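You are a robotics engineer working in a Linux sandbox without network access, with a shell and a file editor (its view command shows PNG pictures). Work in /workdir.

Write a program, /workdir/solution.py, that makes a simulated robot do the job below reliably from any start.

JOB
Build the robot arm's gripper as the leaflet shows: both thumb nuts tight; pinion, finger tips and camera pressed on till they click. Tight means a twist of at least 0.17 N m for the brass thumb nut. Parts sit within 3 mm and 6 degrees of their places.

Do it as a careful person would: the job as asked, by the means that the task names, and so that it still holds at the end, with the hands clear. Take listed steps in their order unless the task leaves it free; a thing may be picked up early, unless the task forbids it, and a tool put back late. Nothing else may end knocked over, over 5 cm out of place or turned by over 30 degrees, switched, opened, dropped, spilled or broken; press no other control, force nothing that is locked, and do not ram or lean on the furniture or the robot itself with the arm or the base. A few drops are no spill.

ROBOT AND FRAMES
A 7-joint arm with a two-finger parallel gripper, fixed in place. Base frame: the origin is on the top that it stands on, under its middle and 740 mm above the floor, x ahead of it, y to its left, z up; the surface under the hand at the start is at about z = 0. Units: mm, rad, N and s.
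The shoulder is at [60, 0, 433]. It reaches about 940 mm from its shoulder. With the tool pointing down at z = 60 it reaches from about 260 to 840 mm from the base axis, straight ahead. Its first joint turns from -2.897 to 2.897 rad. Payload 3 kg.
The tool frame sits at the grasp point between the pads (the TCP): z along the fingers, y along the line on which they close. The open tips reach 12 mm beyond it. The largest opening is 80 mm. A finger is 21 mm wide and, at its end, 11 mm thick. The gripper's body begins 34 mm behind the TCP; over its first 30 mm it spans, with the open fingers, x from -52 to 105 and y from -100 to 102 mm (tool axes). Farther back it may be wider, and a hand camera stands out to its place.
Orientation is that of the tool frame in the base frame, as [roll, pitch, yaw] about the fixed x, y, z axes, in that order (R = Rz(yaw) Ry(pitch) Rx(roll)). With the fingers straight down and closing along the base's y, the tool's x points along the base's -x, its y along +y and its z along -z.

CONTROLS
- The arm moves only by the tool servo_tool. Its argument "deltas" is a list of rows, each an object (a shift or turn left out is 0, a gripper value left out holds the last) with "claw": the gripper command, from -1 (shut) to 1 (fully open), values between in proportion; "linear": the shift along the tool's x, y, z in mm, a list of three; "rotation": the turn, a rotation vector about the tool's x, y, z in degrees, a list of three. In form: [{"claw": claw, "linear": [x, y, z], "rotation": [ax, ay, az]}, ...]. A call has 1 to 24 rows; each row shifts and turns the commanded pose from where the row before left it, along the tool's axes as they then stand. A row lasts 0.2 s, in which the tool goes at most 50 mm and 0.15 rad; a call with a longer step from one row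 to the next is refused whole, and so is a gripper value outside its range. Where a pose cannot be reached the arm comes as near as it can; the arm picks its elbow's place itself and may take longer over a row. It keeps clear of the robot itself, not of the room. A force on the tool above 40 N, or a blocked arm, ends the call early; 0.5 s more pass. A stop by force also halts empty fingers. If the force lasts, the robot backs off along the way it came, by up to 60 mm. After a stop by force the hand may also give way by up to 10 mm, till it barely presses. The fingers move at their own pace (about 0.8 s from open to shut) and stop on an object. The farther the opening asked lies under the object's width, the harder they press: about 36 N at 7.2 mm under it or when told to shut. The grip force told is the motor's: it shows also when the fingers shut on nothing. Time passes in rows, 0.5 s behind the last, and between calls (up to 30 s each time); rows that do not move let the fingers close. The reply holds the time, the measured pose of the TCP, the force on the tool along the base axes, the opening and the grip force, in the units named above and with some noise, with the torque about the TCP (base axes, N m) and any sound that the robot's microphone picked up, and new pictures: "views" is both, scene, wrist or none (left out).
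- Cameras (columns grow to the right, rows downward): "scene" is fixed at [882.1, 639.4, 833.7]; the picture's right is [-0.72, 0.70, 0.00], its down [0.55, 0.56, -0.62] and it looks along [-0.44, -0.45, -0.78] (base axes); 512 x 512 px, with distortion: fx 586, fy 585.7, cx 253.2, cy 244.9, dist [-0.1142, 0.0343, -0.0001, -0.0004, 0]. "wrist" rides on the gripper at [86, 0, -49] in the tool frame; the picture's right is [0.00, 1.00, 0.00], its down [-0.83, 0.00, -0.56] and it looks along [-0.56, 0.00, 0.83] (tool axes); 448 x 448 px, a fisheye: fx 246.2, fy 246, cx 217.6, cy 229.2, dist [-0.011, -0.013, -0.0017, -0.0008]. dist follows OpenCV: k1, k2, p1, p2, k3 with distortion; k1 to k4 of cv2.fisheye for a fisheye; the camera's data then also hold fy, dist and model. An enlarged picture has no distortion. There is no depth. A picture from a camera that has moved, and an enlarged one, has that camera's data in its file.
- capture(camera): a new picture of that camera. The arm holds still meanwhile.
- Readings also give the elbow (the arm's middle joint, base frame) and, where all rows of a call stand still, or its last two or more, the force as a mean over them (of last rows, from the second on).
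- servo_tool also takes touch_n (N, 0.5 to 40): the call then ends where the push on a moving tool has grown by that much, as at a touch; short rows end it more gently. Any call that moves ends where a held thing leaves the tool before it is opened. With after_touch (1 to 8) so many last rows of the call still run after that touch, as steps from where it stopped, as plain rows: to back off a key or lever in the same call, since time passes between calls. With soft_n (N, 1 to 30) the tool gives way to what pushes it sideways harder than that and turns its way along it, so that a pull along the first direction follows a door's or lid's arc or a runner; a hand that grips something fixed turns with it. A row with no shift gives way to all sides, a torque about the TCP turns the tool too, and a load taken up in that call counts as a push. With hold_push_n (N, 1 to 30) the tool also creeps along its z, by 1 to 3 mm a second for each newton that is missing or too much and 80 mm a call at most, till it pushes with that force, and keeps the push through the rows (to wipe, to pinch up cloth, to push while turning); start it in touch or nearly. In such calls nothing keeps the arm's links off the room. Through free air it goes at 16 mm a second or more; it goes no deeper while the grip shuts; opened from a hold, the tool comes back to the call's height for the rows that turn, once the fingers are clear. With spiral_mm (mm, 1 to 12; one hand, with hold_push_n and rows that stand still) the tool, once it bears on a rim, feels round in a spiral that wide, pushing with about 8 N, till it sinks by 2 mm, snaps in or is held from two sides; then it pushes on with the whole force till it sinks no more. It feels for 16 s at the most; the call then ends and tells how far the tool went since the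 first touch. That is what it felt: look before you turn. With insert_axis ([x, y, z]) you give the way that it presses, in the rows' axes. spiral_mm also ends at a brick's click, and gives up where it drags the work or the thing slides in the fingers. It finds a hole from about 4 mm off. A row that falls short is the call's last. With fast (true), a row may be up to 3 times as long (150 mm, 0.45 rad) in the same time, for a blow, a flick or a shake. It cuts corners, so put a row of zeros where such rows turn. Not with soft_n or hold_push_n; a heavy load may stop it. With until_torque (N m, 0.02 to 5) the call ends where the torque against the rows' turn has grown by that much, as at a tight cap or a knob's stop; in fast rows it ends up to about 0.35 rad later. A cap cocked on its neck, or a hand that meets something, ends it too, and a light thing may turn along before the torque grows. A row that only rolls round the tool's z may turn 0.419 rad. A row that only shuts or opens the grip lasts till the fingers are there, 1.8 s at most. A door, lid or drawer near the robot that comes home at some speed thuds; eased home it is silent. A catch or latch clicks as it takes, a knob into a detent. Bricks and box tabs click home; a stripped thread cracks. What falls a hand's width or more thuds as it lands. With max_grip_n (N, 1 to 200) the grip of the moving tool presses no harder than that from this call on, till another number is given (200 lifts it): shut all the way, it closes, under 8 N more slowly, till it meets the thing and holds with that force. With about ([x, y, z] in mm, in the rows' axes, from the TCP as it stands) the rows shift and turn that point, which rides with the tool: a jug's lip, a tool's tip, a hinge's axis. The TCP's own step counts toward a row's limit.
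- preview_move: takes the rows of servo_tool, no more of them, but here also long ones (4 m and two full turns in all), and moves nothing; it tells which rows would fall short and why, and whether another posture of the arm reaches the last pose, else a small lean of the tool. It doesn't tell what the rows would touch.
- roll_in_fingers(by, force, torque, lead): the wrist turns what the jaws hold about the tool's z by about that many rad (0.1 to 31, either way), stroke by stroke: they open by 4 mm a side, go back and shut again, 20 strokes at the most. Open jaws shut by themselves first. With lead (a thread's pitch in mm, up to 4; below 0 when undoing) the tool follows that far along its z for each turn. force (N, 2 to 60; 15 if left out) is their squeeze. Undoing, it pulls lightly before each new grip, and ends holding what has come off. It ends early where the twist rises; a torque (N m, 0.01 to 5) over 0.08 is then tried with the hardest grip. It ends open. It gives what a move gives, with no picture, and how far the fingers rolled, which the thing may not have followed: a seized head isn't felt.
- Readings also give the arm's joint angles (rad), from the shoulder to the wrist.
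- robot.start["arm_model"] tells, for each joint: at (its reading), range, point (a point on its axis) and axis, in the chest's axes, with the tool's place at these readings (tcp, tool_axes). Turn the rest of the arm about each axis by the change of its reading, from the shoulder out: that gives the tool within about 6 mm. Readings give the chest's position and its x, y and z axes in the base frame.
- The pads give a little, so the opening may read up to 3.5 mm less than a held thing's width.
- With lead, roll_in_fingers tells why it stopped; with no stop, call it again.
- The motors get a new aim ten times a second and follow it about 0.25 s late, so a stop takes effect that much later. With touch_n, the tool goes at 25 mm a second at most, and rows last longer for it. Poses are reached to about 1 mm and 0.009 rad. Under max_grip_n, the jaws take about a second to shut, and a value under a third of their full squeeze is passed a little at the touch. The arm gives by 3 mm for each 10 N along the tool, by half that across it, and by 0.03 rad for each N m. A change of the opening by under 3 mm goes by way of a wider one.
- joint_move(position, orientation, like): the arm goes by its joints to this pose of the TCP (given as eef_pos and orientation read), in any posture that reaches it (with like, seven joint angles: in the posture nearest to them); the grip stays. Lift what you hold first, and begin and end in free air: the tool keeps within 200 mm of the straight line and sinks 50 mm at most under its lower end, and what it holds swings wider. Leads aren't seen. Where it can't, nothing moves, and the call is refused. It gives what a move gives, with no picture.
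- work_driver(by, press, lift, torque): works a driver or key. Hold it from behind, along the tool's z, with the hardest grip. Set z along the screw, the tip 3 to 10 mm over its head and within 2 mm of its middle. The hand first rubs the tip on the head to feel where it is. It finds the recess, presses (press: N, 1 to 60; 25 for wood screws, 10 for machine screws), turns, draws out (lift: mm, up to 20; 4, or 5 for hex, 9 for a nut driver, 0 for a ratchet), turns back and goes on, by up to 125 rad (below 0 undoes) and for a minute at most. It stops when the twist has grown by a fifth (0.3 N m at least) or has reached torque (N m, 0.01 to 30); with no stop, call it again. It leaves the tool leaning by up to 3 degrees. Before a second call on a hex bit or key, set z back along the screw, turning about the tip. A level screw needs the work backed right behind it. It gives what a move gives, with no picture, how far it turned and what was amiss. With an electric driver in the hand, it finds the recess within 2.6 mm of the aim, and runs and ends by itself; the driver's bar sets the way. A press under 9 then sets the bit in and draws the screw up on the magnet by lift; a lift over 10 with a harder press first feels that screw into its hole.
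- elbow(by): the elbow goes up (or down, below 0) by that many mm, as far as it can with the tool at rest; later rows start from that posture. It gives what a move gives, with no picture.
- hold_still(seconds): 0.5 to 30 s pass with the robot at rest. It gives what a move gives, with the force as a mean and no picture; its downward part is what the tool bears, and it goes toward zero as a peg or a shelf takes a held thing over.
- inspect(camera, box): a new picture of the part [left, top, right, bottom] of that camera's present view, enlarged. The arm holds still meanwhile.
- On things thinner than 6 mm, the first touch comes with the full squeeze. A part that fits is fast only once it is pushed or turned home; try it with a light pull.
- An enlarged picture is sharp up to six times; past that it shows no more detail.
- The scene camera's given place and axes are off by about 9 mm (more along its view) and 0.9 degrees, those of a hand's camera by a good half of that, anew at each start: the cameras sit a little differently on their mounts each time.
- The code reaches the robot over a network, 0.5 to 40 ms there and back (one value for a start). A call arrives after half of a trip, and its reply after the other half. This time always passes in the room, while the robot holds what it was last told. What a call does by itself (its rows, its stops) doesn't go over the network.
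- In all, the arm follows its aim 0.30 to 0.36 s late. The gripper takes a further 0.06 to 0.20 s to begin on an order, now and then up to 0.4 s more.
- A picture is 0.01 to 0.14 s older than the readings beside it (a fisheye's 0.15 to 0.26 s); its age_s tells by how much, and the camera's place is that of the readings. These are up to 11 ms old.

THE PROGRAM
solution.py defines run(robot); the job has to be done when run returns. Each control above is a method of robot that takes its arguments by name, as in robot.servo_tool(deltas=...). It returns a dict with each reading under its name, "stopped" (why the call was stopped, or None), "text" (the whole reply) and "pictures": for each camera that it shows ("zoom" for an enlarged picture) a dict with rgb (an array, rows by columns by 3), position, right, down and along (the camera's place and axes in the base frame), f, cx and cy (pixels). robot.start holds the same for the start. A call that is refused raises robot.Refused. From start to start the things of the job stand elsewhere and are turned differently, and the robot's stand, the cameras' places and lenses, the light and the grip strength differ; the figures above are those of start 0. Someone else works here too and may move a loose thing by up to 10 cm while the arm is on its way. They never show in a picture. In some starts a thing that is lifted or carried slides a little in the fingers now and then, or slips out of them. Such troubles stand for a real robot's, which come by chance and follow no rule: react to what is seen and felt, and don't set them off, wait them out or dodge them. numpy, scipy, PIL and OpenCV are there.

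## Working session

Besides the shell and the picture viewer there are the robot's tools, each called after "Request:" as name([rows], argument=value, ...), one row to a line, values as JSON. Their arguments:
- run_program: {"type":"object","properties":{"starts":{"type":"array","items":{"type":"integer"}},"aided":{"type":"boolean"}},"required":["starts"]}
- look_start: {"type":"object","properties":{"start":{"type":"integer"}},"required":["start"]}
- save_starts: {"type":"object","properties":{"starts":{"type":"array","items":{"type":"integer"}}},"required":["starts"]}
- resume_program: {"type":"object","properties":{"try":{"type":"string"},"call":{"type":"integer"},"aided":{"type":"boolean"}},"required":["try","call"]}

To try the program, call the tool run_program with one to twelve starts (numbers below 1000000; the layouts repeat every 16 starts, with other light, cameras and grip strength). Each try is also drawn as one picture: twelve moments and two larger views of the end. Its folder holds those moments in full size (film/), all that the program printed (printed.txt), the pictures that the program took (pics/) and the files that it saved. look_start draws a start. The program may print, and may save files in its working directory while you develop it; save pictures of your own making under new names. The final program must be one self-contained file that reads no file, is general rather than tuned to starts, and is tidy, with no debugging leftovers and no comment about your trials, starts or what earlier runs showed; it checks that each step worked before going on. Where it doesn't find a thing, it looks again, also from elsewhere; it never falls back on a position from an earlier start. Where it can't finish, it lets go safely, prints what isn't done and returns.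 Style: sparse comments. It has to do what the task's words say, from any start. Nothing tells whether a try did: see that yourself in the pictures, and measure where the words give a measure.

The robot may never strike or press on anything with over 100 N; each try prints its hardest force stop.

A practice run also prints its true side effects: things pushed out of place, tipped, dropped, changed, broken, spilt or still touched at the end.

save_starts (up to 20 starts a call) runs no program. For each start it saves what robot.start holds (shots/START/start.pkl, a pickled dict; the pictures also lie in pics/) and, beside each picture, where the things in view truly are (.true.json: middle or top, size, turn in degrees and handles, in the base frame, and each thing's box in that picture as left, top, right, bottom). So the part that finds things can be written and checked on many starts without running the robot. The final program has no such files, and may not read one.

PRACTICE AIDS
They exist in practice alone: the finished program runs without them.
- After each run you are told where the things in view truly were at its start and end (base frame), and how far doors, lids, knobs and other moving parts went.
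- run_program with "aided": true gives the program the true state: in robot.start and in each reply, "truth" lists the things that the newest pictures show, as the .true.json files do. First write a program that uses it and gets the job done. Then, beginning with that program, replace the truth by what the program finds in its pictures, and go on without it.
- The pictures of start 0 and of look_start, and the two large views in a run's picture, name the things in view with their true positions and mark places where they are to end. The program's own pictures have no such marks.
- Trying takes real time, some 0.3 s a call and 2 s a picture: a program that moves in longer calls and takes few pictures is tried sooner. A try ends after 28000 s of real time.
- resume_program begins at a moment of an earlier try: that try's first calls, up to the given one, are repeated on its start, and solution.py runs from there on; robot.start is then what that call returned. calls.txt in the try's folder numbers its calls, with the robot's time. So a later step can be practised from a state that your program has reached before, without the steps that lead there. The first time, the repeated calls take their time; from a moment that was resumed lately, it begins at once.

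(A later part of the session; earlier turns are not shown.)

Request:
run_program(starts=[500,501,502,503,504,505,506,507,508,509,510,511], aided=false)

```text
start 500: the program ran to its end; ended at 963 s after 571 calls; force stops 0; side effects: none; picture: runs/066_start500/film.png
truly, at the start (base frame, mm): black gripper servo middle [561.0, 79.0, 23.0], turned 151.0 degrees; blue toothed jaw middle [683.0, 189.0, 29.0], turned -125.0 degrees; blue toothed jaw middle [818.0, 237.0, 29.0], turned 128.0 degrees; grey bridge plate middle [374.0, 180.0, 8.0], turned -155.0 degrees; orange pinion middle [651.0, 279.0, 6.0], turned 168.0 degrees; red finger tip middle [535.0, 258.0, 12.0], turned -105.0 degrees; red finger tip middle [382.0, 54.0, 12.0], turned 173.0 degrees; brass thumb nut middle [450.0, 330.0, 7.0], turned 128.0 degrees; brass thumb nut middle [217.0, 261.0, 7.0], turned -107.0 degrees; green camera middle [342.0, 287.0, 14.0], turned 76.0 degrees; leaflet middle [585.0, -87.0, 133.0], turned -178.0 degrees
truly, at the end (base frame, mm): black gripper servo middle [490.0, 190.0, 30.0], turned -180.0 degrees; blue toothed jaw middle [503.0, 201.0, 63.0], turned 0.0 degrees; blue toothed jaw middle [498.0, 179.0, 63.0], turned -180.0 degrees; grey bridge plate middle [500.0, 190.0, 67.0], turned -180.0 degrees; orange pinion middle [500.0, 190.0, 52.0], turned 158.0 degrees; red finger tip middle [539.0, 190.0, 90.0], turned -179.0 degrees; red finger tip middle [462.0, 190.0, 90.0], turned 0.0 degrees; brass thumb nut middle [500.0, 236.0, 71.0], turned 8.0 degrees; brass thumb nut middle [500.0, 144.0, 71.0], turned 56.0 degrees; green camera middle [550.0, 238.0, 48.0], turned 90.0 degrees; leaflet middle [585.0, -87.0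, 133.0], turned -178.0 degrees
Thumb nut 1: the nut slipped out of the fingers.
Thumb nut 1: the nut slipped out of the fingers.
The gripper is built.

start 501: the program ran to its end; ended at 907 s after 519 calls; force stops 0; side effects: none; picture: runs/066_start501/film.png
truly, at the start (base frame, mm): black gripper servo middle [480.0, 297.0, 23.0], turned -89.0 degrees; blue toothed jaw middle [381.0, 258.0, 29.0], turned 139.0 degrees; blue toothed jaw middle [564.0, 278.0, 29.0], turned 14.0 degrees; grey bridge plate middle [144.0, 135.0, 8.0], turned -63.0 degrees; orange pinion middle [628.0, 133.0, 6.0], turned 75.0 degrees; red finger tip middle [237.0, 263.0, 12.0], turned 4.0 degrees; red finger tip middle [454.0, 212.0, 12.0], turned -34.0 degrees; brass thumb nut middle [329.0, 181.0, 7.0], turned 13.0 degrees; brass thumb nut middle [283.0, 241.0, 7.0], turned 122.0 degrees; green camera middle [288.0, -53.0, 14.0], turned 113.0 degrees
truly, at the end (base frame, mm): black gripper servo middle [440.0, 140.0, 30.0], turned -179.0 degrees; blue toothed jaw middle [452.0, 151.0, 63.0], turned 1.0 degrees; blue toothed jaw middle [448.0, 129.0, 63.0], turned -180.0 degrees; grey bridge plate middle [450.0, 140.0, 67.0], turned 0.0 degrees; red finger tip middle [413.0, 140.0, 90.0], turned 0.0 degrees; red finger tip middle [487.0, 140.0, 90.0], turned 0.0 degrees; brass thumb nut middle [450.0, 94.0, 71.0], turned 160.0 degrees; brass thumb nut middle [450.0, 186.0, 71.0], turned -87.0 degrees; green camera middle [500.0, 188.0, 48.0], turned -90.0 degrees; leaflet middle [544.0, -160.0, 133.0], turned -173.0 degrees
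The gripper is built.

start 502: the program ran to its end; ended at 256 s after 221 calls; force stops 0; side effects: none; picture: runs/066_start502/film.png
truly, at the start (base frame, mm): black gripper servo middle [253.0, -130.0, 23.0], turned -5.0 degrees; blue toothed jaw middle [442.0, -215.0, 29.0], turned 173.0 degrees; blue toothed jaw middle [548.0, -218.0, 29.0], turned 0.0 degrees; grey bridge plate middle [618.0, -75.0, 8.0], turned 34.0 degrees; orange pinion middle [312.0, -194.0, 6.0], turned -170.0 degrees; red finger tip middle [599.0, -165.0, 12.0], turned 135.0 degrees; red finger tip middle [811.0, -153.0, 12.0], turned -56.0 degrees; brass thumb nut middle [682.0, -185.0, 7.0], turned -40.0 degrees; brass thumb nut middle [494.0, -271.0, 7.0], turned -92.0 degrees; green camera middle [648.0, -277.0, 14.0], turned -105.0 degrees; leaflet middle [476.0, 128.0, 133.0], turned -1.0 degrees
truly, at the end (base frame, mm): black gripper servo middle [232.0, -76.0, 10.0], turned -70.0 degrees; blue toothed jaw middle [442.0, -215.0, 29.0], turned 173.0 degrees; blue toothed jaw middle [548.0, -218.0, 29.0], turned 0.0 degrees; grey bridge plate middle [618.0, -75.0, 8.0], turned 34.0 degrees; orange pinion middle [312.0, -194.0, 6.0], turned -170.0 degrees; red finger tip middle [599.0, -165.0, 12.0], turned 135.0 degrees; red finger tip middle [811.0, -153.0, 12.0], turned -56.0 degrees; brass thumb nut middle [682.0, -185.0, 7.0], turned -40.0 degrees; brass thumb nut middle [494.0, -271.0, 7.0], turned -92.0 degrees; green camera middle [648.0, -277.0, 14.0], turned -105.0 degrees; leaflet middle [476.0, 128.0, 133.0], turned -1.0 degrees
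Servo: the servo slipped out of the fingers.
Stopped: no loose servo was found.
Not fitted: servo, pinion, jaw 1, jaw 2, bridge plate, thumb nut 1, thumb nut 2, finger tip 1, finger tip 2, camera.

start 503: the program ran to its end; ended at 1032 s after 575 calls; force stops 0; side effects: none; picture: runs/066_start503/film.png
truly, at the start (base frame, mm): black gripper servo middle [422.0, 164.0, 23.0], turned 65.0 degrees; blue toothed jaw middle [470.0, 246.0, 29.0], turned -49.0 degrees; blue toothed jaw middle [658.0, 449.0, 29.0], turned 25.0 degrees; grey bridge plate middle [108.0, 169.0, 8.0], turned -6.0 degrees; orange pinion middle [505.0, 504.0, 6.0], turned 14.0 degrees; red finger tip middle [225.0, 111.0, 12.0], turned -78.0 degrees; red finger tip middle [343.0, 32.0, 12.0], turned -142.0 degrees; brass thumb nut middle [227.0, 270.0, 7.0], turned -46.0 degrees; brass thumb nut middle [310.0, 397.0, 7.0], turned -27.0 degrees; green camera middle [240.0, 223.0, 14.0], turned 87.0 degrees; leaflet middle [594.0, 69.0, 133.0], turned -135.0 degrees
truly, at the end (base frame, mm): black gripper servo middle [389.0, 305.0, 30.0], turned -135.0 degrees; blue toothed jaw middle [390.0, 322.0, 63.0], turned 45.0 degrees; blue toothed jaw middle [403.0, 302.0, 63.0], turned -135.0 degrees; grey bridge plate middle [396.0, 312.0, 67.0], turned 45.0 degrees; orange pinion middle [396.0, 312.0, 52.0], turned 0.0 degrees; red finger tip middle [369.0, 285.0, 90.0], turned -135.0 degrees; red finger tip middle [423.0, 339.0, 90.0], turned -135.0 degrees; brass thumb nut middle [363.0, 344.0, 71.0], turned 70.0 degrees; brass thumb nut middle [428.0, 279.0, 71.0], turned -175.0 degrees; green camera middle [397.0, 381.0, 48.0], turned 45.0 degrees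; leaflet middle [594.0, 69.0, 133.0], turned -135.0 degrees
Jaw 1: the jaw slipped out of the fingers.
The gripper is built.

start 504: the program ran to its end; ended at 1044 s after 605 calls; force stops 0; side effects: none; picture: runs/066_start504/film.png
truly, at the start (base frame, mm): black gripper servo middle [553.0, 80.0, 23.0], turned -129.0 degrees; blue toothed jaw middle [339.0, 249.0, 29.0], turned 72.0 degrees; blue toothed jaw middle [860.0, 235.0, 29.0], turned 104.0 degrees; grey bridge plate middle [275.0, 79.0, 8.0], turned 119.0 degrees; orange pinion middle [700.0, 240.0, 6.0], turned -180.0 degrees; red finger tip middle [375.0, 159.0, 12.0], turned 48.0 degrees; red finger tip middle [243.0, 324.0, 12.0], turned 162.0 degrees; brass thumb nut middle [464.0, 313.0, 7.0], turned 30.0 degrees; brass thumb nut middle [401.0, 216.0, 7.0], turned 6.0 degrees; green camera middle [455.0, 79.0, 14.0], turned -21.0 degrees
truly, at the end (base frame, mm): black gripper servo middle [490.0, 190.0, 30.0], turned -179.0 degrees; blue toothed jaw middle [502.0, 202.0, 63.0], turned 0.0 degrees; blue toothed jaw middle [499.0, 178.0, 63.0], turned -180.0 degrees; grey bridge plate middle [500.0, 190.0, 67.0], turned -180.0 degrees; red finger tip middle [537.0, 190.0, 90.0], turned 0.0 degrees; red finger tip middle [463.0, 190.0, 90.0], turned -180.0 degrees; brass thumb nut middle [500.0, 144.0, 71.0], turned -38.0 degrees; brass thumb nut middle [500.0, 236.0, 71.0], turned 180.0 degrees; green camera middle [550.0, 238.0, 48.0], turned 0.0 degrees; leaflet middle [542.0, -124.0, 133.0], turned -171.0 degrees
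Servo: the servo slipped out of the fingers.
Thumb nut 1: the nut is not where it was seen.
The gripper is built.

start 505: the program ran to its end; ended at 818 s after 481 calls; force stops 0; side effects: none; picture: runs/066_start505/film.png
truly, at the start (base frame, mm): black gripper servo middle [728.0, 74.0, 23.0], turned 68.0 degrees; blue toothed jaw middle [534.0, 269.0, 29.0], turned -67.0 degrees; blue toothed jaw middle [830.0, 207.0, 29.0], turned -86.0 degrees; grey bridge plate middle [375.0, 219.0, 8.0], turned -73.0 degrees; orange pinion middle [606.0, 79.0, 6.0], turned 164.0 degrees; red finger tip middle [597.0, 252.0, 12.0], turned 180.0 degrees; red finger tip middle [645.0, 143.0, 12.0], turned -64.0 degrees; brass thumb nut middle [417.0, 26.0, 7.0], turned 20.0 degrees; brass thumb nut middle [287.0, 310.0, 7.0], turned 165.0 degrees; green camera middle [440.0, 287.0, 14.0], turned -112.0 degrees; leaflet middle [543.0, -173.0, 133.0], turned -167.0 degrees
truly, at the end (base frame, mm): black gripper servo middle [490.0, 140.0, 30.0], turned 180.0 degrees; blue toothed jaw middle [503.0, 152.0, 63.0], turned 0.0 degrees; blue toothed jaw middle [498.0, 128.0, 63.0], turned 180.0 degrees; grey bridge plate middle [500.0, 140.0, 67.0], turned 180.0 degrees; red finger tip middle [463.0, 140.0, 90.0], turned 180.0 degrees; red finger tip middle [538.0, 140.0, 90.0], turned -180.0 degrees; brass thumb nut middle [500.0, 186.0, 71.0], turned 148.0 degrees; brass thumb nut middle [500.0, 94.0, 71.0], turned 138.0 degrees; green camera middle [550.0, 188.0, 48.0], turned -90.0 degrees; leaflet middle [543.0, -173.0, 133.0], turned -167.0 degrees
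The gripper is built.

start 506: the program ran to its end; ended at 1044 s after 619 calls; force stops 0; side effects: none; picture: runs/066_start506/film.png
truly, at the start (base frame, mm): black gripper servo middle [656.0, 285.0, 23.0], turned -122.0 degrees; blue toothed jaw middle [405.0, 114.0, 29.0], turned 103.0 degrees; blue toothed jaw middle [733.0, 25.0, 29.0], turned -4.0 degrees; grey bridge plate middle [183.0, 137.0, 8.0], turned -37.0 degrees; orange pinion middle [679.0, 143.0, 6.0], turned 177.0 degrees; red finger tip middle [176.0, 234.0, 12.0], turned 119.0 degrees; red finger tip middle [441.0, 226.0, 12.0], turned -59.0 degrees; brass thumb nut middle [381.0, 284.0, 7.0], turned 41.0 degrees; brass thumb nut middle [352.0, 226.0, 7.0], turned -136.0 degrees; green camera middle [447.0, -17.0, 14.0], turned -62.0 degrees; leaflet middle [424.0, -156.0, 133.0], turned 177.0 degrees
truly, at the end (base frame, mm): black gripper servo middle [490.0, 140.0, 30.0], turned 180.0 degrees; blue toothed jaw middle [503.0, 151.0, 63.0], turned 0.0 degrees; blue toothed jaw middle [497.0, 129.0, 63.0], turned -180.0 degrees; grey bridge plate middle [501.0, 140.0, 67.0], turned 0.0 degrees; red finger tip middle [462.0, 140.0, 90.0], turned -180.0 degrees; red finger tip middle [538.0, 140.0, 90.0], turned 0.0 degrees; brass thumb nut middle [500.0, 94.0, 71.0], turned -21.0 degrees; brass thumb nut middle [500.0, 186.0, 71.0], turned 29.0 degrees; green camera middle [550.0, 188.0, 48.0], turned -90.0 degrees; leaflet middle [424.0, -156.0, 133.0], turned 177.0 degrees
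Camera: the camera slipped out of the fingers.
The gripper is built.

start 507: the program ran to its end; ended at 856 s after 503 calls; force stops 0; side effects: none; picture: runs/066_start507/film.png
truly, at the start (base frame, mm): black gripper servo middle [645.0, 110.0, 23.0], turned 141.0 degrees; blue toothed jaw middle [739.0, 322.0, 29.0], turned -18.0 degrees; blue toothed jaw middle [767.0, 103.0, 29.0], turned -28.0 degrees; grey bridge plate middle [185.0, 82.0, 8.0], turned -156.0 degrees; orange pinion middle [596.0, 340.0, 6.0], turned -16.0 degrees; red finger tip middle [340.0, 260.0, 12.0], turned 160.0 degrees; red finger tip middle [652.0, 190.0, 12.0], turned -48.0 degrees; brass thumb nut middle [242.0, 269.0, 7.0], turned 152.0 degrees; brass thumb nut middle [498.0, 303.0, 7.0], turned 77.0 degrees; green camera middle [387.0, 220.0, 14.0], turned 8.0 degrees; leaflet middle [527.0, -67.0, 133.0], turned -180.0 degrees
truly, at the end (base frame, mm): black gripper servo middle [490.0, 190.0, 30.0], turned 179.0 degrees; blue toothed jaw middle [498.0, 179.0, 63.0], turned 180.0 degrees; blue toothed jaw middle [503.0, 201.0, 63.0], turned 0.0 degrees; grey bridge plate middle [501.0, 189.0, 67.0], turned 0.0 degrees; red finger tip middle [462.0, 190.0, 90.0], turned 180.0 degrees; red finger tip middle [539.0, 190.0, 90.0], turned 0.0 degrees; brass thumb nut middle [500.0, 144.0, 71.0], turned -44.0 degrees; brass thumb nut middle [500.0, 236.0, 71.0], turned 125.0 degrees; green camera middle [550.0, 238.0, 48.0], turned 90.0 degrees; leaflet middle [527.0, -67.0, 133.0], turned -180.0 degrees
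Thumb nut 1: the fingers did not close on the nut.
The gripper is built.

start 508: the program ran to its end; ended at 910 s after 557 calls; force stops 0; side effects: none; picture: runs/066_start508/film.png
truly, at the start (base frame, mm): black gripper servo middle [640.0, 121.0, 23.0], turned -155.0 degrees; blue toothed jaw middle [747.0, 57.0, 29.0], turned 104.0 degrees; blue toothed jaw middle [758.0, 261.0, 29.0], turned -56.0 degrees; grey bridge plate middle [153.0, 122.0, 8.0], turned -85.0 degrees; orange pinion middle [579.0, 278.0, 6.0], turned 165.0 degrees; red finger tip middle [370.0, 154.0, 12.0], turned 142.0 degrees; red finger tip middle [432.0, 42.0, 12.0], turned -172.0 degrees; brass thumb nut middle [332.0, 201.0, 7.0], turned -17.0 degrees; brass thumb nut middle [347.0, 45.0, 7.0], turned -63.0 degrees; green camera middle [380.0, 237.0, 14.0], turned -140.0 degrees; leaflet middle [515.0, -139.0, 133.0], turned -179.0 degrees
truly, at the end (base frame, mm): black gripper servo middle [490.0, 140.0, 30.0], turned -179.0 degrees; blue toothed jaw middle [498.0, 128.0, 63.0], turned -180.0 degrees; blue toothed jaw middle [503.0, 151.0, 63.0], turned 1.0 degrees; grey bridge plate middle [499.0, 140.0, 67.0], turned 0.0 degrees; red finger tip middle [463.0, 140.0, 90.0], turned -180.0 degrees; red finger tip middle [538.0, 140.0, 90.0], turned 180.0 degrees; brass thumb nut middle [500.0, 186.0, 71.0], turned -45.0 degrees; brass thumb nut middle [500.0, 94.0, 71.0], turned 166.0 degrees; green camera middle [550.0, 188.0, 48.0], turned -180.0 degrees; leaflet middle [515.0, -139.0, 133.0], turned -179.0 degrees
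Thumb nut 2: the nut slipped out of the fingers.
Camera: the camera is not where it was seen.
The gripper is built.

start 509: the program ran to its end; ended at 1191 s after 726 calls; force stops 0; side effects: none; picture: runs/066_start509/film.png
truly, at the start (base frame, mm): black gripper servo middle [477.0, -414.0, 23.0], turned 38.0 degrees; blue toothed jaw middle [220.0, -247.0, 29.0], turned -174.0 degrees; blue toothed jaw middle [252.0, -40.0, 29.0], turned 70.0 degrees; grey bridge plate middle [668.0, -409.0, 8.0], turned 19.0 degrees; orange pinion middle [286.0, -112.0, 6.0], turned -63.0 degrees; red finger tip middle [352.0, -377.0, 12.0], turned -16.0 degrees; red finger tip middle [477.0, -485.0, 12.0], turned -82.0 degrees; brass thumb nut middle [416.0, -161.0, 7.0], turned 143.0 degrees; brass thumb nut middle [666.0, -516.0, 7.0], turned 144.0 degrees; green camera middle [530.0, -281.0, 14.0], turned -156.0 degrees; leaflet middle [557.0, -65.0, 133.0], turned -50.0 degrees; notebook middle [332.0, 262.0, 7.0], turned 39.0 degrees
truly, at the end (base frame, mm): black gripper servo middle [403.0, -318.0, 30.0], turned -46.0 degrees; blue toothed jaw middle [405.0, -305.0, 63.0], turned -45.0 degrees; blue toothed jaw middle [386.0, -318.0, 63.0], turned 135.0 degrees; grey bridge plate middle [395.0, -311.0, 67.0], turned -45.0 degrees; orange pinion middle [396.0, -311.0, 52.0], turned -67.0 degrees; red finger tip middle [369.0, -285.0, 90.0], turned -45.0 degrees; red finger tip middle [422.0, -338.0, 90.0], turned -46.0 degrees; brass thumb nut middle [363.0, -344.0, 71.0], turned -24.0 degrees; brass thumb nut middle [428.0, -279.0, 71.0], turned 84.0 degrees; green camera middle [327.0, -310.0, 48.0], turned 45.0 degrees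; leaflet middle [557.0, -65.0, 133.0], turned -50.0 degrees
Pinion: it does not go in.
Jaw 2: the jaw slipped out of the fingers.
Thumb nut 1: the nut is not where it was seen.
The gripper is built.

start 510: the program ran to its end; ended at 929 s after 569 calls; force stops 0; side effects: none; picture: runs/066_start510/film.png
truly, at the start (base frame, mm): black gripper servo middle [636.0, 317.0, 23.0], turned -13.0 degrees; blue toothed jaw middle [735.0, 84.0, 29.0], turned -24.0 degrees; blue toothed jaw middle [467.0, 290.0, 29.0], turned -26.0 degrees; grey bridge plate middle [158.0, 179.0, 8.0], turned -145.0 degrees; orange pinion middle [753.0, 214.0, 6.0], turned 113.0 degrees; red finger tip middle [251.0, 347.0, 12.0], turned 43.0 degrees; red finger tip middle [228.0, 270.0, 12.0], turned 170.0 degrees; brass thumb nut middle [379.0, 90.0, 7.0], turned 125.0 degrees; brass thumb nut middle [316.0, 280.0, 7.0], turned 146.0 degrees; green camera middle [313.0, 164.0, 14.0], turned 159.0 degrees; leaflet middle [563.0, -111.0, 133.0], turned 174.0 degrees
truly, at the end (base frame, mm): black gripper servo middle [490.0, 190.0, 30.0], turned 180.0 degrees; blue toothed jaw middle [497.0, 178.0, 63.0], turned -180.0 degrees; blue toothed jaw middle [502.0, 202.0, 63.0], turned 0.0 degrees; grey bridge plate middle [500.0, 190.0, 67.0], turned 180.0 degrees; red finger tip middle [538.0, 190.0, 90.0], turned 0.0 degrees; red finger tip middle [461.0, 190.0, 90.0], turned 179.0 degrees; brass thumb nut middle [500.0, 236.0, 71.0], turned -161.0 degrees; brass thumb nut middle [500.0, 144.0, 71.0], turned 130.0 degrees; green camera middle [550.0, 238.0, 48.0], turned 180.0 degrees; leaflet middle [563.0, -111.0, 133.0], turned 174.0 degrees
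The gripper is built.

start 511: the program ran to its end; ended at 1046 s after 689 calls; force stops 0; side effects: none; picture: runs/066_start511/film.png
truly, at the start (base frame, mm): black gripper servo middle [100.0, 371.0, 23.0], turned 63.0 degrees; blue toothed jaw middle [402.0, 749.0, 29.0], turned 179.0 degrees; blue toothed jaw middle [536.0, 661.0, 29.0], turned -165.0 degrees; grey bridge plate middle [221.0, 303.0, 8.0], turned -83.0 degrees; orange pinion middle [307.0, 581.0, 6.0], turned 71.0 degrees; red finger tip middle [337.0, 399.0, 12.0], turned 131.0 degrees; red finger tip middle [261.0, 131.0, 12.0], turned -31.0 degrees; brass thumb nut middle [-48.0, 295.0, 7.0], turned 63.0 degrees; brass thumb nut middle [29.0, 337.0, 7.0], turned -124.0 degrees; green camera middle [123.0, 267.0, 14.0], turned -8.0 degrees; leaflet middle [529.0, 298.0, 133.0], turned -144.0 degrees
truly, at the end (base frame, mm): black gripper servo middle [247.0, 446.0, 30.0], turned -135.0 degrees; blue toothed jaw middle [248.0, 463.0, 63.0], turned 46.0 degrees; blue toothed jaw middle [260.0, 443.0, 63.0], turned -135.0 degrees; grey bridge plate middle [255.0, 453.0, 67.0], turned -135.0 degrees; red finger tip middle [281.0, 480.0, 90.0], turned -135.0 degrees; red finger tip middle [227.0, 426.0, 90.0], turned 45.0 degrees; brass thumb nut middle [287.0, 420.0, 71.0], turned -112.0 degrees; brass thumb nut middle [222.0, 485.0, 71.0], turned 152.0 degrees; green camera middle [256.0, 522.0, 48.0], turned -45.0 degrees; leaflet middle [529.0, 298.0, 133.0], turned -144.0 degrees
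Thumb nut 1: the nut slipped out of the fingers.
Thumb nut 2: the nut slipped out of the fingers.
The gripper is built.
```

View /workdir/runs/066_start502/film.png

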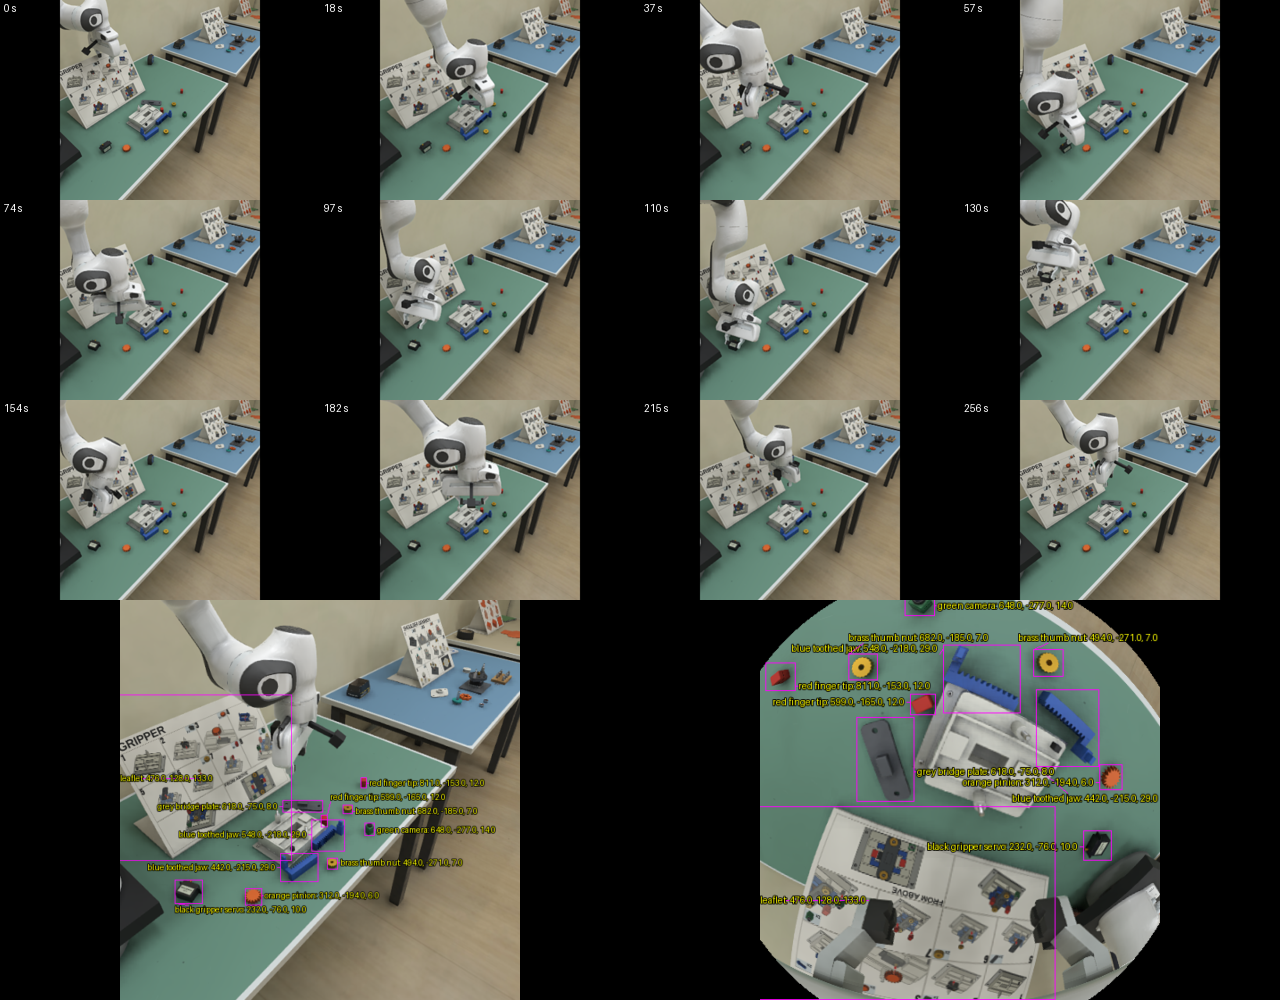

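```bash
cd /workdir && cat dev/job0.py; ls runs/066_start502/pics | wc -l; ls runs/066_start502
```

```text
# ---------------------------------------------------------------- getting about and looking

RANGE_BIAS = 0.6  # mm by which the housing's outline reads too far


class GiveUp(Exception):
    pass


class Scout:
    """Moves the hand about the room and keeps track of where things are."""

    def __init__(self, robot):
        self.robot = robot
        self.arm = Arm(robot)
        self.room = Room()
        self.table = None
        self.held = self.grip = None
        self.doubted = []
        self.upset = set()

    def empty_handed(self):
        return self.arm.width < 1.2

    def gauge(self):
        """A function that tells how much room the hand and its load have at a pose."""
        blocks, points = hand_blocks(self.arm.width), self.room.points()
        if not self.held:
            return lambda T: clearance(T, blocks, points)
        load, tree = self.held.points[::3], cKDTree(points)
        return lambda T: min(clearance(T, blocks, points), apply(T, load)[:, 2].min(),
                             tree.query(apply(T, load), distance_upper_bound=20)[0].min() - 2)

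    def travel(self, goal):
        """Goes to goal by the lowest clear way; False if there is none."""
        arm, room_at = self.arm, self.gauge()
        if room_at(goal) < 1:
            return False

        def is_clear(first, last):
            shares = np.linspace(0, 1, int(np.abs(last - first) @ (50, 50, 30, 30, 15, 20, 8)) + 3)[1:]
            return all(room_at(arm.chain.forward(first + u * (last - first))[0]) > 9 for u in shares)

        near = np.linalg.norm((goal - arm.aim)[:2, 3]) < 40
        for height in (0 if near else 110, 130, 160, 200, 85, 260, 330):
            leave, arrive = way_up(arm.aim, height, room_at, goal), way_up(goal, height, room_at, arm.aim)
            first = arm.angles if np.allclose(leave[-1], arm.aim) else arm.chain.posture(leave[-1])
            last = arm.chain.posture(arrive[-1])
            if first is not None and last is not None and is_clear(first, last):
                free = arm.along(leave) or not arm.reply['stopped']
                if free and is_clear(arm.angles, last) and arm.swing(arrive[-1], last) and arm.along(arrive[::-1]):
                    return True
                if arm.bumped:
                    raise GiveUp('the hand met something on its way')
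                if self.held and self.empty_handed():
                    break
        return False

    def viewpoints(self, target, height, slants, suits):
        """Poses from which the camera sees the target, the handiest first."""
        turns = np.r_[wrist_turn(self.arm.aim), np.linspace(-1.57, 3.14, 7)]
        options = []
        for slant in slants:
            for side in np.arange(8 if slant else 1) * np.pi / 4:
                eye = target + height * np.array([np.tan(slant) * np.cos(side), np.tan(slant) * np.sin(side), 1])
                if not suits(unit(target - eye)):
                    continue
                for wrist, lean in product(turns, (0, -0.45) if slant > 0.6 else (0,)):
                    axes = down(wrist + np.pi + bearing(eye)) @ turn((0, lean, 0))
                    T = frame(eye - axes @ self.arm.mount[:3, 3], axes)
                    column, row = self.arm.pixel_of(target, T)[0]
                    if 130 < column < 310 and 60 < row < 230 and in_reach(T):
                        effort = np.linalg.norm((T - self.arm.aim)[:3, 3]) + 90 * abs(wrist_turn(T) - turns[0])
                        options.append((effort + 500 * slant + abs(column - 218), len(options), eye, T))
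        return [(eye, T) for _, _, eye, T in sorted(options)]

    def go_and_look(self, target, half, height, slants=(0, 0.3, 0.55, 0.75, 0.9), suits=lambda way: True, part=None):
        """A picture of the target from the best place that the hand can get to, or None."""
        options = self.viewpoints(target, height, slants, suits)
        if part:
            options.sort(key=lambda option: round(5 * behind(option[0], part.points[::20], self.room.blocks()).mean()))
        room_at = self.gauge()
        free = (T for _, T in options if room_at(T) > 10)
        for T in islice(free, 8):
            if self.travel(T):
                return self.arm.look(target, half)
        return None

    def sight_work(self):
        """Housing and leaflet, roughly. Where the scene camera leaves doubt, the hand looks all round from high up."""
        arm = self.arm
        best = sighting(View(self.robot.start['pictures']['scene']))
        for wrist in (-1.2, 0.2, 1.6, 3.0, 0.8) if best[0] < 0.7 else ():
            views = arm.look(arm.pose[:3, 3], 1000), View(self.robot.capture(camera='scene')['pictures']['scene'])
            best = max(best, *map(sighting, views), key=lambda seen: seen[0])
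            say('sighting', round(best[0], 2), best[1] and (best[1].pose[:2, 3].round(), best[2].pose[:2, 3].round()), arm.pose[:3, 3].round())
            place = (best[1].pose if best[0] > 0.55 else arm.aim)[:2, 3]
            way = min(bearing(place), MAST_BEARING - 0.5)
            out = min(np.linalg.norm(place - SHOULDER[:2]), 450)
            self.travel(frame(SHOULDER + (out * np.cos(way), out * np.sin(way), -50), down(wrist + np.pi + way)))
        if best[0] < 0.6:
            raise GiveUp('the housing and the leaflet were not found')
        return best[1:]

    def take_stock(self):
        """Finds housing and leaflet, then measures them and the loose parts with the hand's camera."""
        rough, leaflet = self.sight_work()
        self.room.fixed += [rough, leaflet]
        if not any(self.calibrate(rough, *where) for where in ((250, (0, 0.3, 0.55)), (280, (0.3, 0.55)), (210, (0.55, 0.3)))):
            raise GiveUp('the housing could not be measured')
        rough.pose = rough.pose @ flat(0, 0, 0, np.pi * (rough.pose[:3, 0] @ self.room.housing.pose[:3, 0] < 0))
        error = self.room.housing.pose @ inverse(rough.pose)
        housing, leaflet.pose = self.room.housing, error @ leaflet.pose
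        back = apply(inverse(housing.pose), leaflet.pose[:3, 3])[1]
        wall = Thing('wall', housing.pose @ flat(0, back, 0, np.pi * (back > 0)))
        self.room.fixed[1:] = [housing, Thing('peg', housing.pose), leaflet, wall]
        views = self.survey()
        leaflet.pose = refine_leaflet(views, self.table, leaflet)
        say('leaflet', apply(leaflet.pose @ inverse(LEAFLET_LEAN), (0, -96.5, 0)).round(), np.degrees(yaw_of(leaflet.pose)).round(1))

    def calibrate(self, rough, height, slants):
        """Fits the housing's place and the camera's mount together, from all round; False if that fails."""
        arm = self.arm
        first = self.go_and_look(rough.pose[:3, 3] + 30 * UP, 200, height, slants)
        self.table = first and table_tint(first)
        housing = first and find_housing(first, self.table)
        if not housing:
            return False
        housing = refine(first, housing)
        place, views = housing.pose[:3, 3], [first]
        stations = [(-1.5, -40, 0, 150, 0), (-1.5, 50, 50, 140, 0), (0, -20, -50, 140, 0), (0, -10, 0, 150, 0.3),
                    (1.6, -30, 0, 150, 0), (3.0, 10, 40, 140, -0.3), (3.0, -50, -30, 150, 0)]
        for wrist, back, side, above, tilt in stations if wrist_turn(arm.aim) < 0.8 else stations[::-1]:
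            axes = down(wrist + np.pi + bearing(place))
            if self.travel(frame(place + axes @ (back, side, -above), axes @ turn((0, tilt, 0)))):
                views.append(arm.look(place + 30 * UP, 90))
        mount = arm.mount

        def scene(x):
            for view in views:
                view.pose = view.tool @ mount @ frame(x[4:7], turn(x[7:]))
            return [showing(view, 'housing', flat(*x[:4])) for view in views]

        either_end = [np.r_[place[:2], 0, yaw_of(housing.pose) + a, np.zeros(6)] for a in (0, np.pi)]
        spread = (8, 8, 0.5, 0.05, 6, 6, 10, 0.015, 0.015, 0.015)
        DEBUG(views=views, housing=housing, mount=mount)
        x, matched, _ = max((fit_edges(scene, start, spread, (50, 35, 25, 16, 10, 6, 4, 3, 3)) for start in either_end),
                            key=lambda fit: fit[1])
        say('calibration', x.round(3), matched)
        if matched < 0.75:
            return False
        self.room.housing = Thing('housing', flat(*x[:4]))
        arm.mount = frame((0, 0, RANGE_BIAS)) @ mount @ frame(x[4:7], turn(x[7:]))
        return True

    def note_parts(self, view):
        """Replaces what is known of the loose parts in view by what the picture shows."""
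        self.table = table_tint(view, self.table)
        hiding = self.room.blocks() + view.hand
        seen = spot(view, self.table, hiding)
        self.room.bare |= ground_map(view, colour_masks(view, self.table)['table']) > 0.5
        DEBUG(survey=view, fixed=self.room.fixed + self.room.fitted, parts=seen)

        def grade(part):
            """How well the picture shows a part at that place."""
            pixels = view.project(part.points[::20])
            inside = ((pixels > 5) & (pixels < len(view.rgb) - 5)).all(1).mean()
            way = view.pose[:3, 3] - part.middle
            return (inside * (1 - behind(view.pose[:3, 3], part.points[::20], hiding).mean())) ** 3 * view.focal[0] * way[2] / (way @ way)

        for part in seen:
            part.grade = grade(part)
        kept = [old for old in self.room.loose if grade(old) < max(0.6 * old.grade, 0.2)]
        fresh = [new for new in seen if new.grade > 0.2 and self.room.holds(new) and not any(new.overlaps(old) for old in kept)]
        self.room.loose = kept + fresh
        return fresh

    def survey(self, wanted=None, turn_by=0.0):
        """Pictures of the table on both sides of the housing; with a kind, only till one is seen."""
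        views = []
        for out in (1, 0, -1):
            towards = turn((0, 0, turn_by)) @ self.room.housing.pose[:3, 0] * out
            view = self.go_and_look(self.room.housing.pose[:3, 3] + 260 * towards, 300, 290,
                                    (0.3, 0.55) if out else (0, 0.3), lambda way: way @ towards >= 0)
            views += [view] if view else []
            if view and any(part.kind == wanted for part in self.note_parts(view)):
                break
        return views

    def look_closer(self, part, needed=0.8):
        """The part as measured from close by, or None if it does not stand there."""
        view = self.go_and_look(part.middle, 100, 230, part=part)
        self.room.forget(part)
        seen = [new for new in (self.note_parts(view) if view else ()) if new.kind == part.kind]
        for new in sorted(seen, key=lambda p: np.linalg.norm(p.middle - part.middle)):
            fitted = refine(view, new, self.room.blocks())
            say('located', part.kind, fitted.middle[:2].round(1), round(np.degrees(yaw_of(fitted.pose))), round(new.score, 2), round(fitted.score, 2))
            if fitted.score > (0.6 if part.kind in ('servo', 'bridge', 'nut') else needed):
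                new.pose = right_way_round([view], fitted).pose
                return new
        return None

    def examine(self, part):
        """The part as measured from several sides, however it lies, or None if it is not there."""
        place, views = part.middle, []
        for _ in range(3):
            ways = [unit(place - view.pose[:3, 3]) for view in views]
            view = self.go_and_look(place, 85, 160, (0.55, 0.75, 0.3), lambda way: all(way @ other < 0.78 for other in ways), part)
            views += [view] if view else []
        self.room.loose = [other for other in self.room.loose if other.kind != part.kind or np.linalg.norm(other.middle - place) > 30]
        DEBUG(examine=views, part=part, others=self.room.things(), table=self.table, truth=list(TRUTH))
        found = len(views) > 1 and find_lying(views, self.table, part.kind, place, self.room.things())
        if not found:
            say('examined', part.kind, 'nothing', len(views))
            return None
        say('examined', part.kind, found.middle.round(1), 'up', found.pose[:3, 2].round(2), 'low', found.points[:, 2].min().round(1), round(found.score, 2), len(views), near_truth(found.middle))
        self.room.loose = [other for other in self.room.loose if not other.overlaps(found)] + [found]
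        return found

    def measure(self, part):
        first, second = (self.examine, self.look_closer) if part.kind in self.upset else (self.look_closer, self.examine)
        return first(part) or second(part) or self.look_closer(part, 0.65)

    def promise(self, part):
        doubts = sum(part.kind == other.kind and part.overlaps(other) for other in self.doubted)
        return part.score - np.linalg.norm(part.middle - self.room.housing.middle) / 1000 - 0.7 * doubts

    def locate(self, kind):
        """A loose part of the kind, measured from close by."""
        for turn_by in (0, 0.5, -0.5, 1.57, None):
            for _ in range(4):
                known = [part for part in self.room.loose if part.kind == kind and self.promise(part) > -1]
                if known:
                    guess = max(known, key=self.promise)
                    part = self.measure(guess)
                    if part:
                        return part
                    self.doubted.append(guess)
            if turn_by is not None:
                self.survey(kind, turn_by)
        part = self.examine(Thing(kind, shifted(self.room.housing.pose, RIM * UP)))
        if not part:
            raise GiveUp(f'no loose {kind} was found')
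        return part
90
calls.txt
film
film.png
pics
printed.txt
solution.py
```

```bash
cd /workdir && cut -c1-170 runs/066_start502/calls.txt | sed -n 40,140p; ls runs/066_start502/pics | grep png | tr '\n' ' '; cat dev/t_exam.py dev/t_exam3.py
```

```text
40 55.3 s joint_move
41 56.6 s servo_tool
42 57.6 s hold_still
43 57.7 s inspect
44 59.0 s servo_tool
45 60.4 s servo_tool
46 61.7 s servo_tool
47 63.4 s servo_tool
48 64.7 s servo_tool
49 65.8 s servo_tool
50 67.8 s servo_tool
51 68.8 s servo_tool
52 70.1 s joint_move
53 71.1 s hold_still
54 71.1 s inspect
55 73.8 s joint_move
56 74.9 s hold_still
57 74.9 s inspect
58 78.4 s joint_move
59 79.4 s hold_still
60 79.5 s inspect
61 91.7 s servo_tool
62 96.8 s joint_move
63 98.1 s servo_tool
64 99.1 s hold_still
65 99.1 s inspect
66 100.5 s servo_tool
67 101.8 s servo_tool
68 103.1 s servo_tool
69 104.4 s servo_tool
70 105.7 s servo_tool
71 107.8 s servo_tool
72 109.8 s servo_tool
73 110.9 s servo_tool
74 112.8 s servo_tool
75 114.0 s servo_tool
76 115.3 s servo_tool
77 116.7 s servo_tool
78 118.5 s servo_tool
79 120.0 s servo_tool
80 139.5 s joint_move
81 141.0 s servo_tool
82 144.1 s servo_tool
83 145.2 s servo_tool
84 146.1 s servo_tool
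85 147.2 s servo_tool
86 148.7 s servo_tool
87 153.9 s joint_move
88 154.9 s hold_still
89 155.0 s inspect
90 156.4 s joint_move
91 157.4 s hold_still
92 157.4 s inspect
93 158.6 s joint_move
94 159.7 s hold_still
95 159.7 s inspect
96 161.2 s joint_move
97 162.2 s hold_still
98 162.2 s inspect
99 163.6 s joint_move
100 164.6 s hold_still
101 164.7 s inspect
102 165.8 s joint_move
103 166.8 s hold_still
104 166.8 s inspect
105 170.7 s joint_move
106 171.7 s hold_still
107 171.8 s capture
108 173.8 s joint_move
109 174.9 s hold_still
110 174.9 s capture
111 177.2 s joint_move
112 178.2 s hold_still
113 178.3 s capture
114 180.7 s joint_move
115 181.7 s hold_still
116 181.7 s capture
117 183.8 s joint_move
118 184.8 s hold_still
119 184.8 s capture
120 187.1 s joint_move
121 188.2 s hold_still
122 188.2 s capture
123 191.0 s joint_move
124 192.0 s hold_still
125 192.1 s capture
126 193.9 s joint_move
127 195.0 s hold_still
128 195.0 s capture
129 197.4 s joint_move
130 198.5 s hold_still
131 198.5 s capture
132 200.6 s joint_move
133 201.7 s hold_still
134 201.7 s capture
135 203.9 s joint_move
136 205.0 s hold_still
137 205.0 s capture
138 206.9 s joint_move
139 207.9 s hold_still
140 208.0 s capture
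000_scene.png 000_wrist.png 006_wrist.png 010_zoom.png 013_zoom.png 017_zoom.png 020_zoom.png 024_zoom.png 028_zoom.png 031_zoom.png 035_wrist.png 038_wrist.png 042_wrist.png 046_zoom.png 052_zoom.png 065_zoom.png 069_zoom.png 073_zoom.png 080_zoom.png 168_zoom.png 171_zoom.png 174_zoom.png 178_zoom.png 181_zoom.png 184_zoom.png 188_wrist.png 191_wrist.png 194_wrist.png 198_wrist.png 201_wrist.png 204_wrist.png 208_wrist.png 211_wrist.png 214_wrist.png 217_wrist.png 221_wrist.png 224_wrist.png 227_zoom.png 231_zoom.png 234_zoom.png 238_zoom.png 241_zoom.png 244_zoom.png 247_zoom.png 251_zoom.png import sys
sys.argv, args = sys.argv[:1], sys.argv[1:]
exec(open('dev/t_survey.py').read().split("if __name__")[0])
recs = []
for path in args[0].split(','):
    for d in load(path):
        if 'examine' in d: recs.append(d)
        if 'options' in d and 'opts' not in recs[-1]: recs[-1]['opts'] = d['options']
ims = []
sel = [int(a) for a in args[1].split(',')] if len(args) > 1 else range(len(recs))
for i in sel:
    d = recs[i]; views = [view_of(v) for v in d['examine']]
    opts = [Thing(*t) for t in d.get('opts', [])]
    opts.sort(key=lambda t: -t.score)
    print(i, d['part'][0], [(round(t.score, 2), np.round(t.pose[:3, 2], 1).tolist(), round(t.points[:, 2].min(), 1), round(sum(socket_shown(v, t) for v in views), 1)) for t in opts[:4]])
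    for v in views:
        c = v.project(opts[0].middle)[0].astype(int) if opts else np.array([224, 224])
        r = int(max(opts[0].radius * 1.4 * v.focal[0] / v.depth(opts[0].middle), 40)) if opts else 200
        ims.append(cv2.resize(cut(v.rgb, c - r, (2 * r, 2 * r)), (170, 170), interpolation=cv2.INTER_CUBIC))
sheet(ims, cols=9)
import sys,glob
sys.argv, args = sys.argv[:1], sys.argv[1:]
exec(open('dev/t_survey.py').read().split("if __name__")[0])
DEBUG = lambda **k: None
for path in sorted(glob.glob(args[0])):
    said=[l for l in open(path.replace('log.pkl','say.txt')) if l.startswith('examined')]
    recs=[d for d in load(path) if 'examine' in d]
    for d,l in zip(recs,said):
        if len(d['examine'])<2 or d['part'][0]=='servo': continue
        views = [view_of(v) for v in d['examine']]; part = Thing(*d['part'])
        f = find_lying(views, d['table'], part.kind, part.middle, [Thing(*t) for t in d['others']])
        t = sorted(d['truth'], key=lambda t: np.linalg.norm(np.array(t['centre']) - (f or part).middle))[:1]
        err = f and t and (round(float(np.linalg.norm(np.array(t[0]['centre'])-f.middle)),1), round(float(np.degrees(np.arccos(np.clip(f.pose[2,2],-1,1))))), t[0]['tilt'], round(float(f.score),2))
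        print(path.split('/')[1], part.kind, err, '| was', 'nothing' if 'nothing' in l else re.search(r'up (\[.*?\])',l)[1], flush=True)
```

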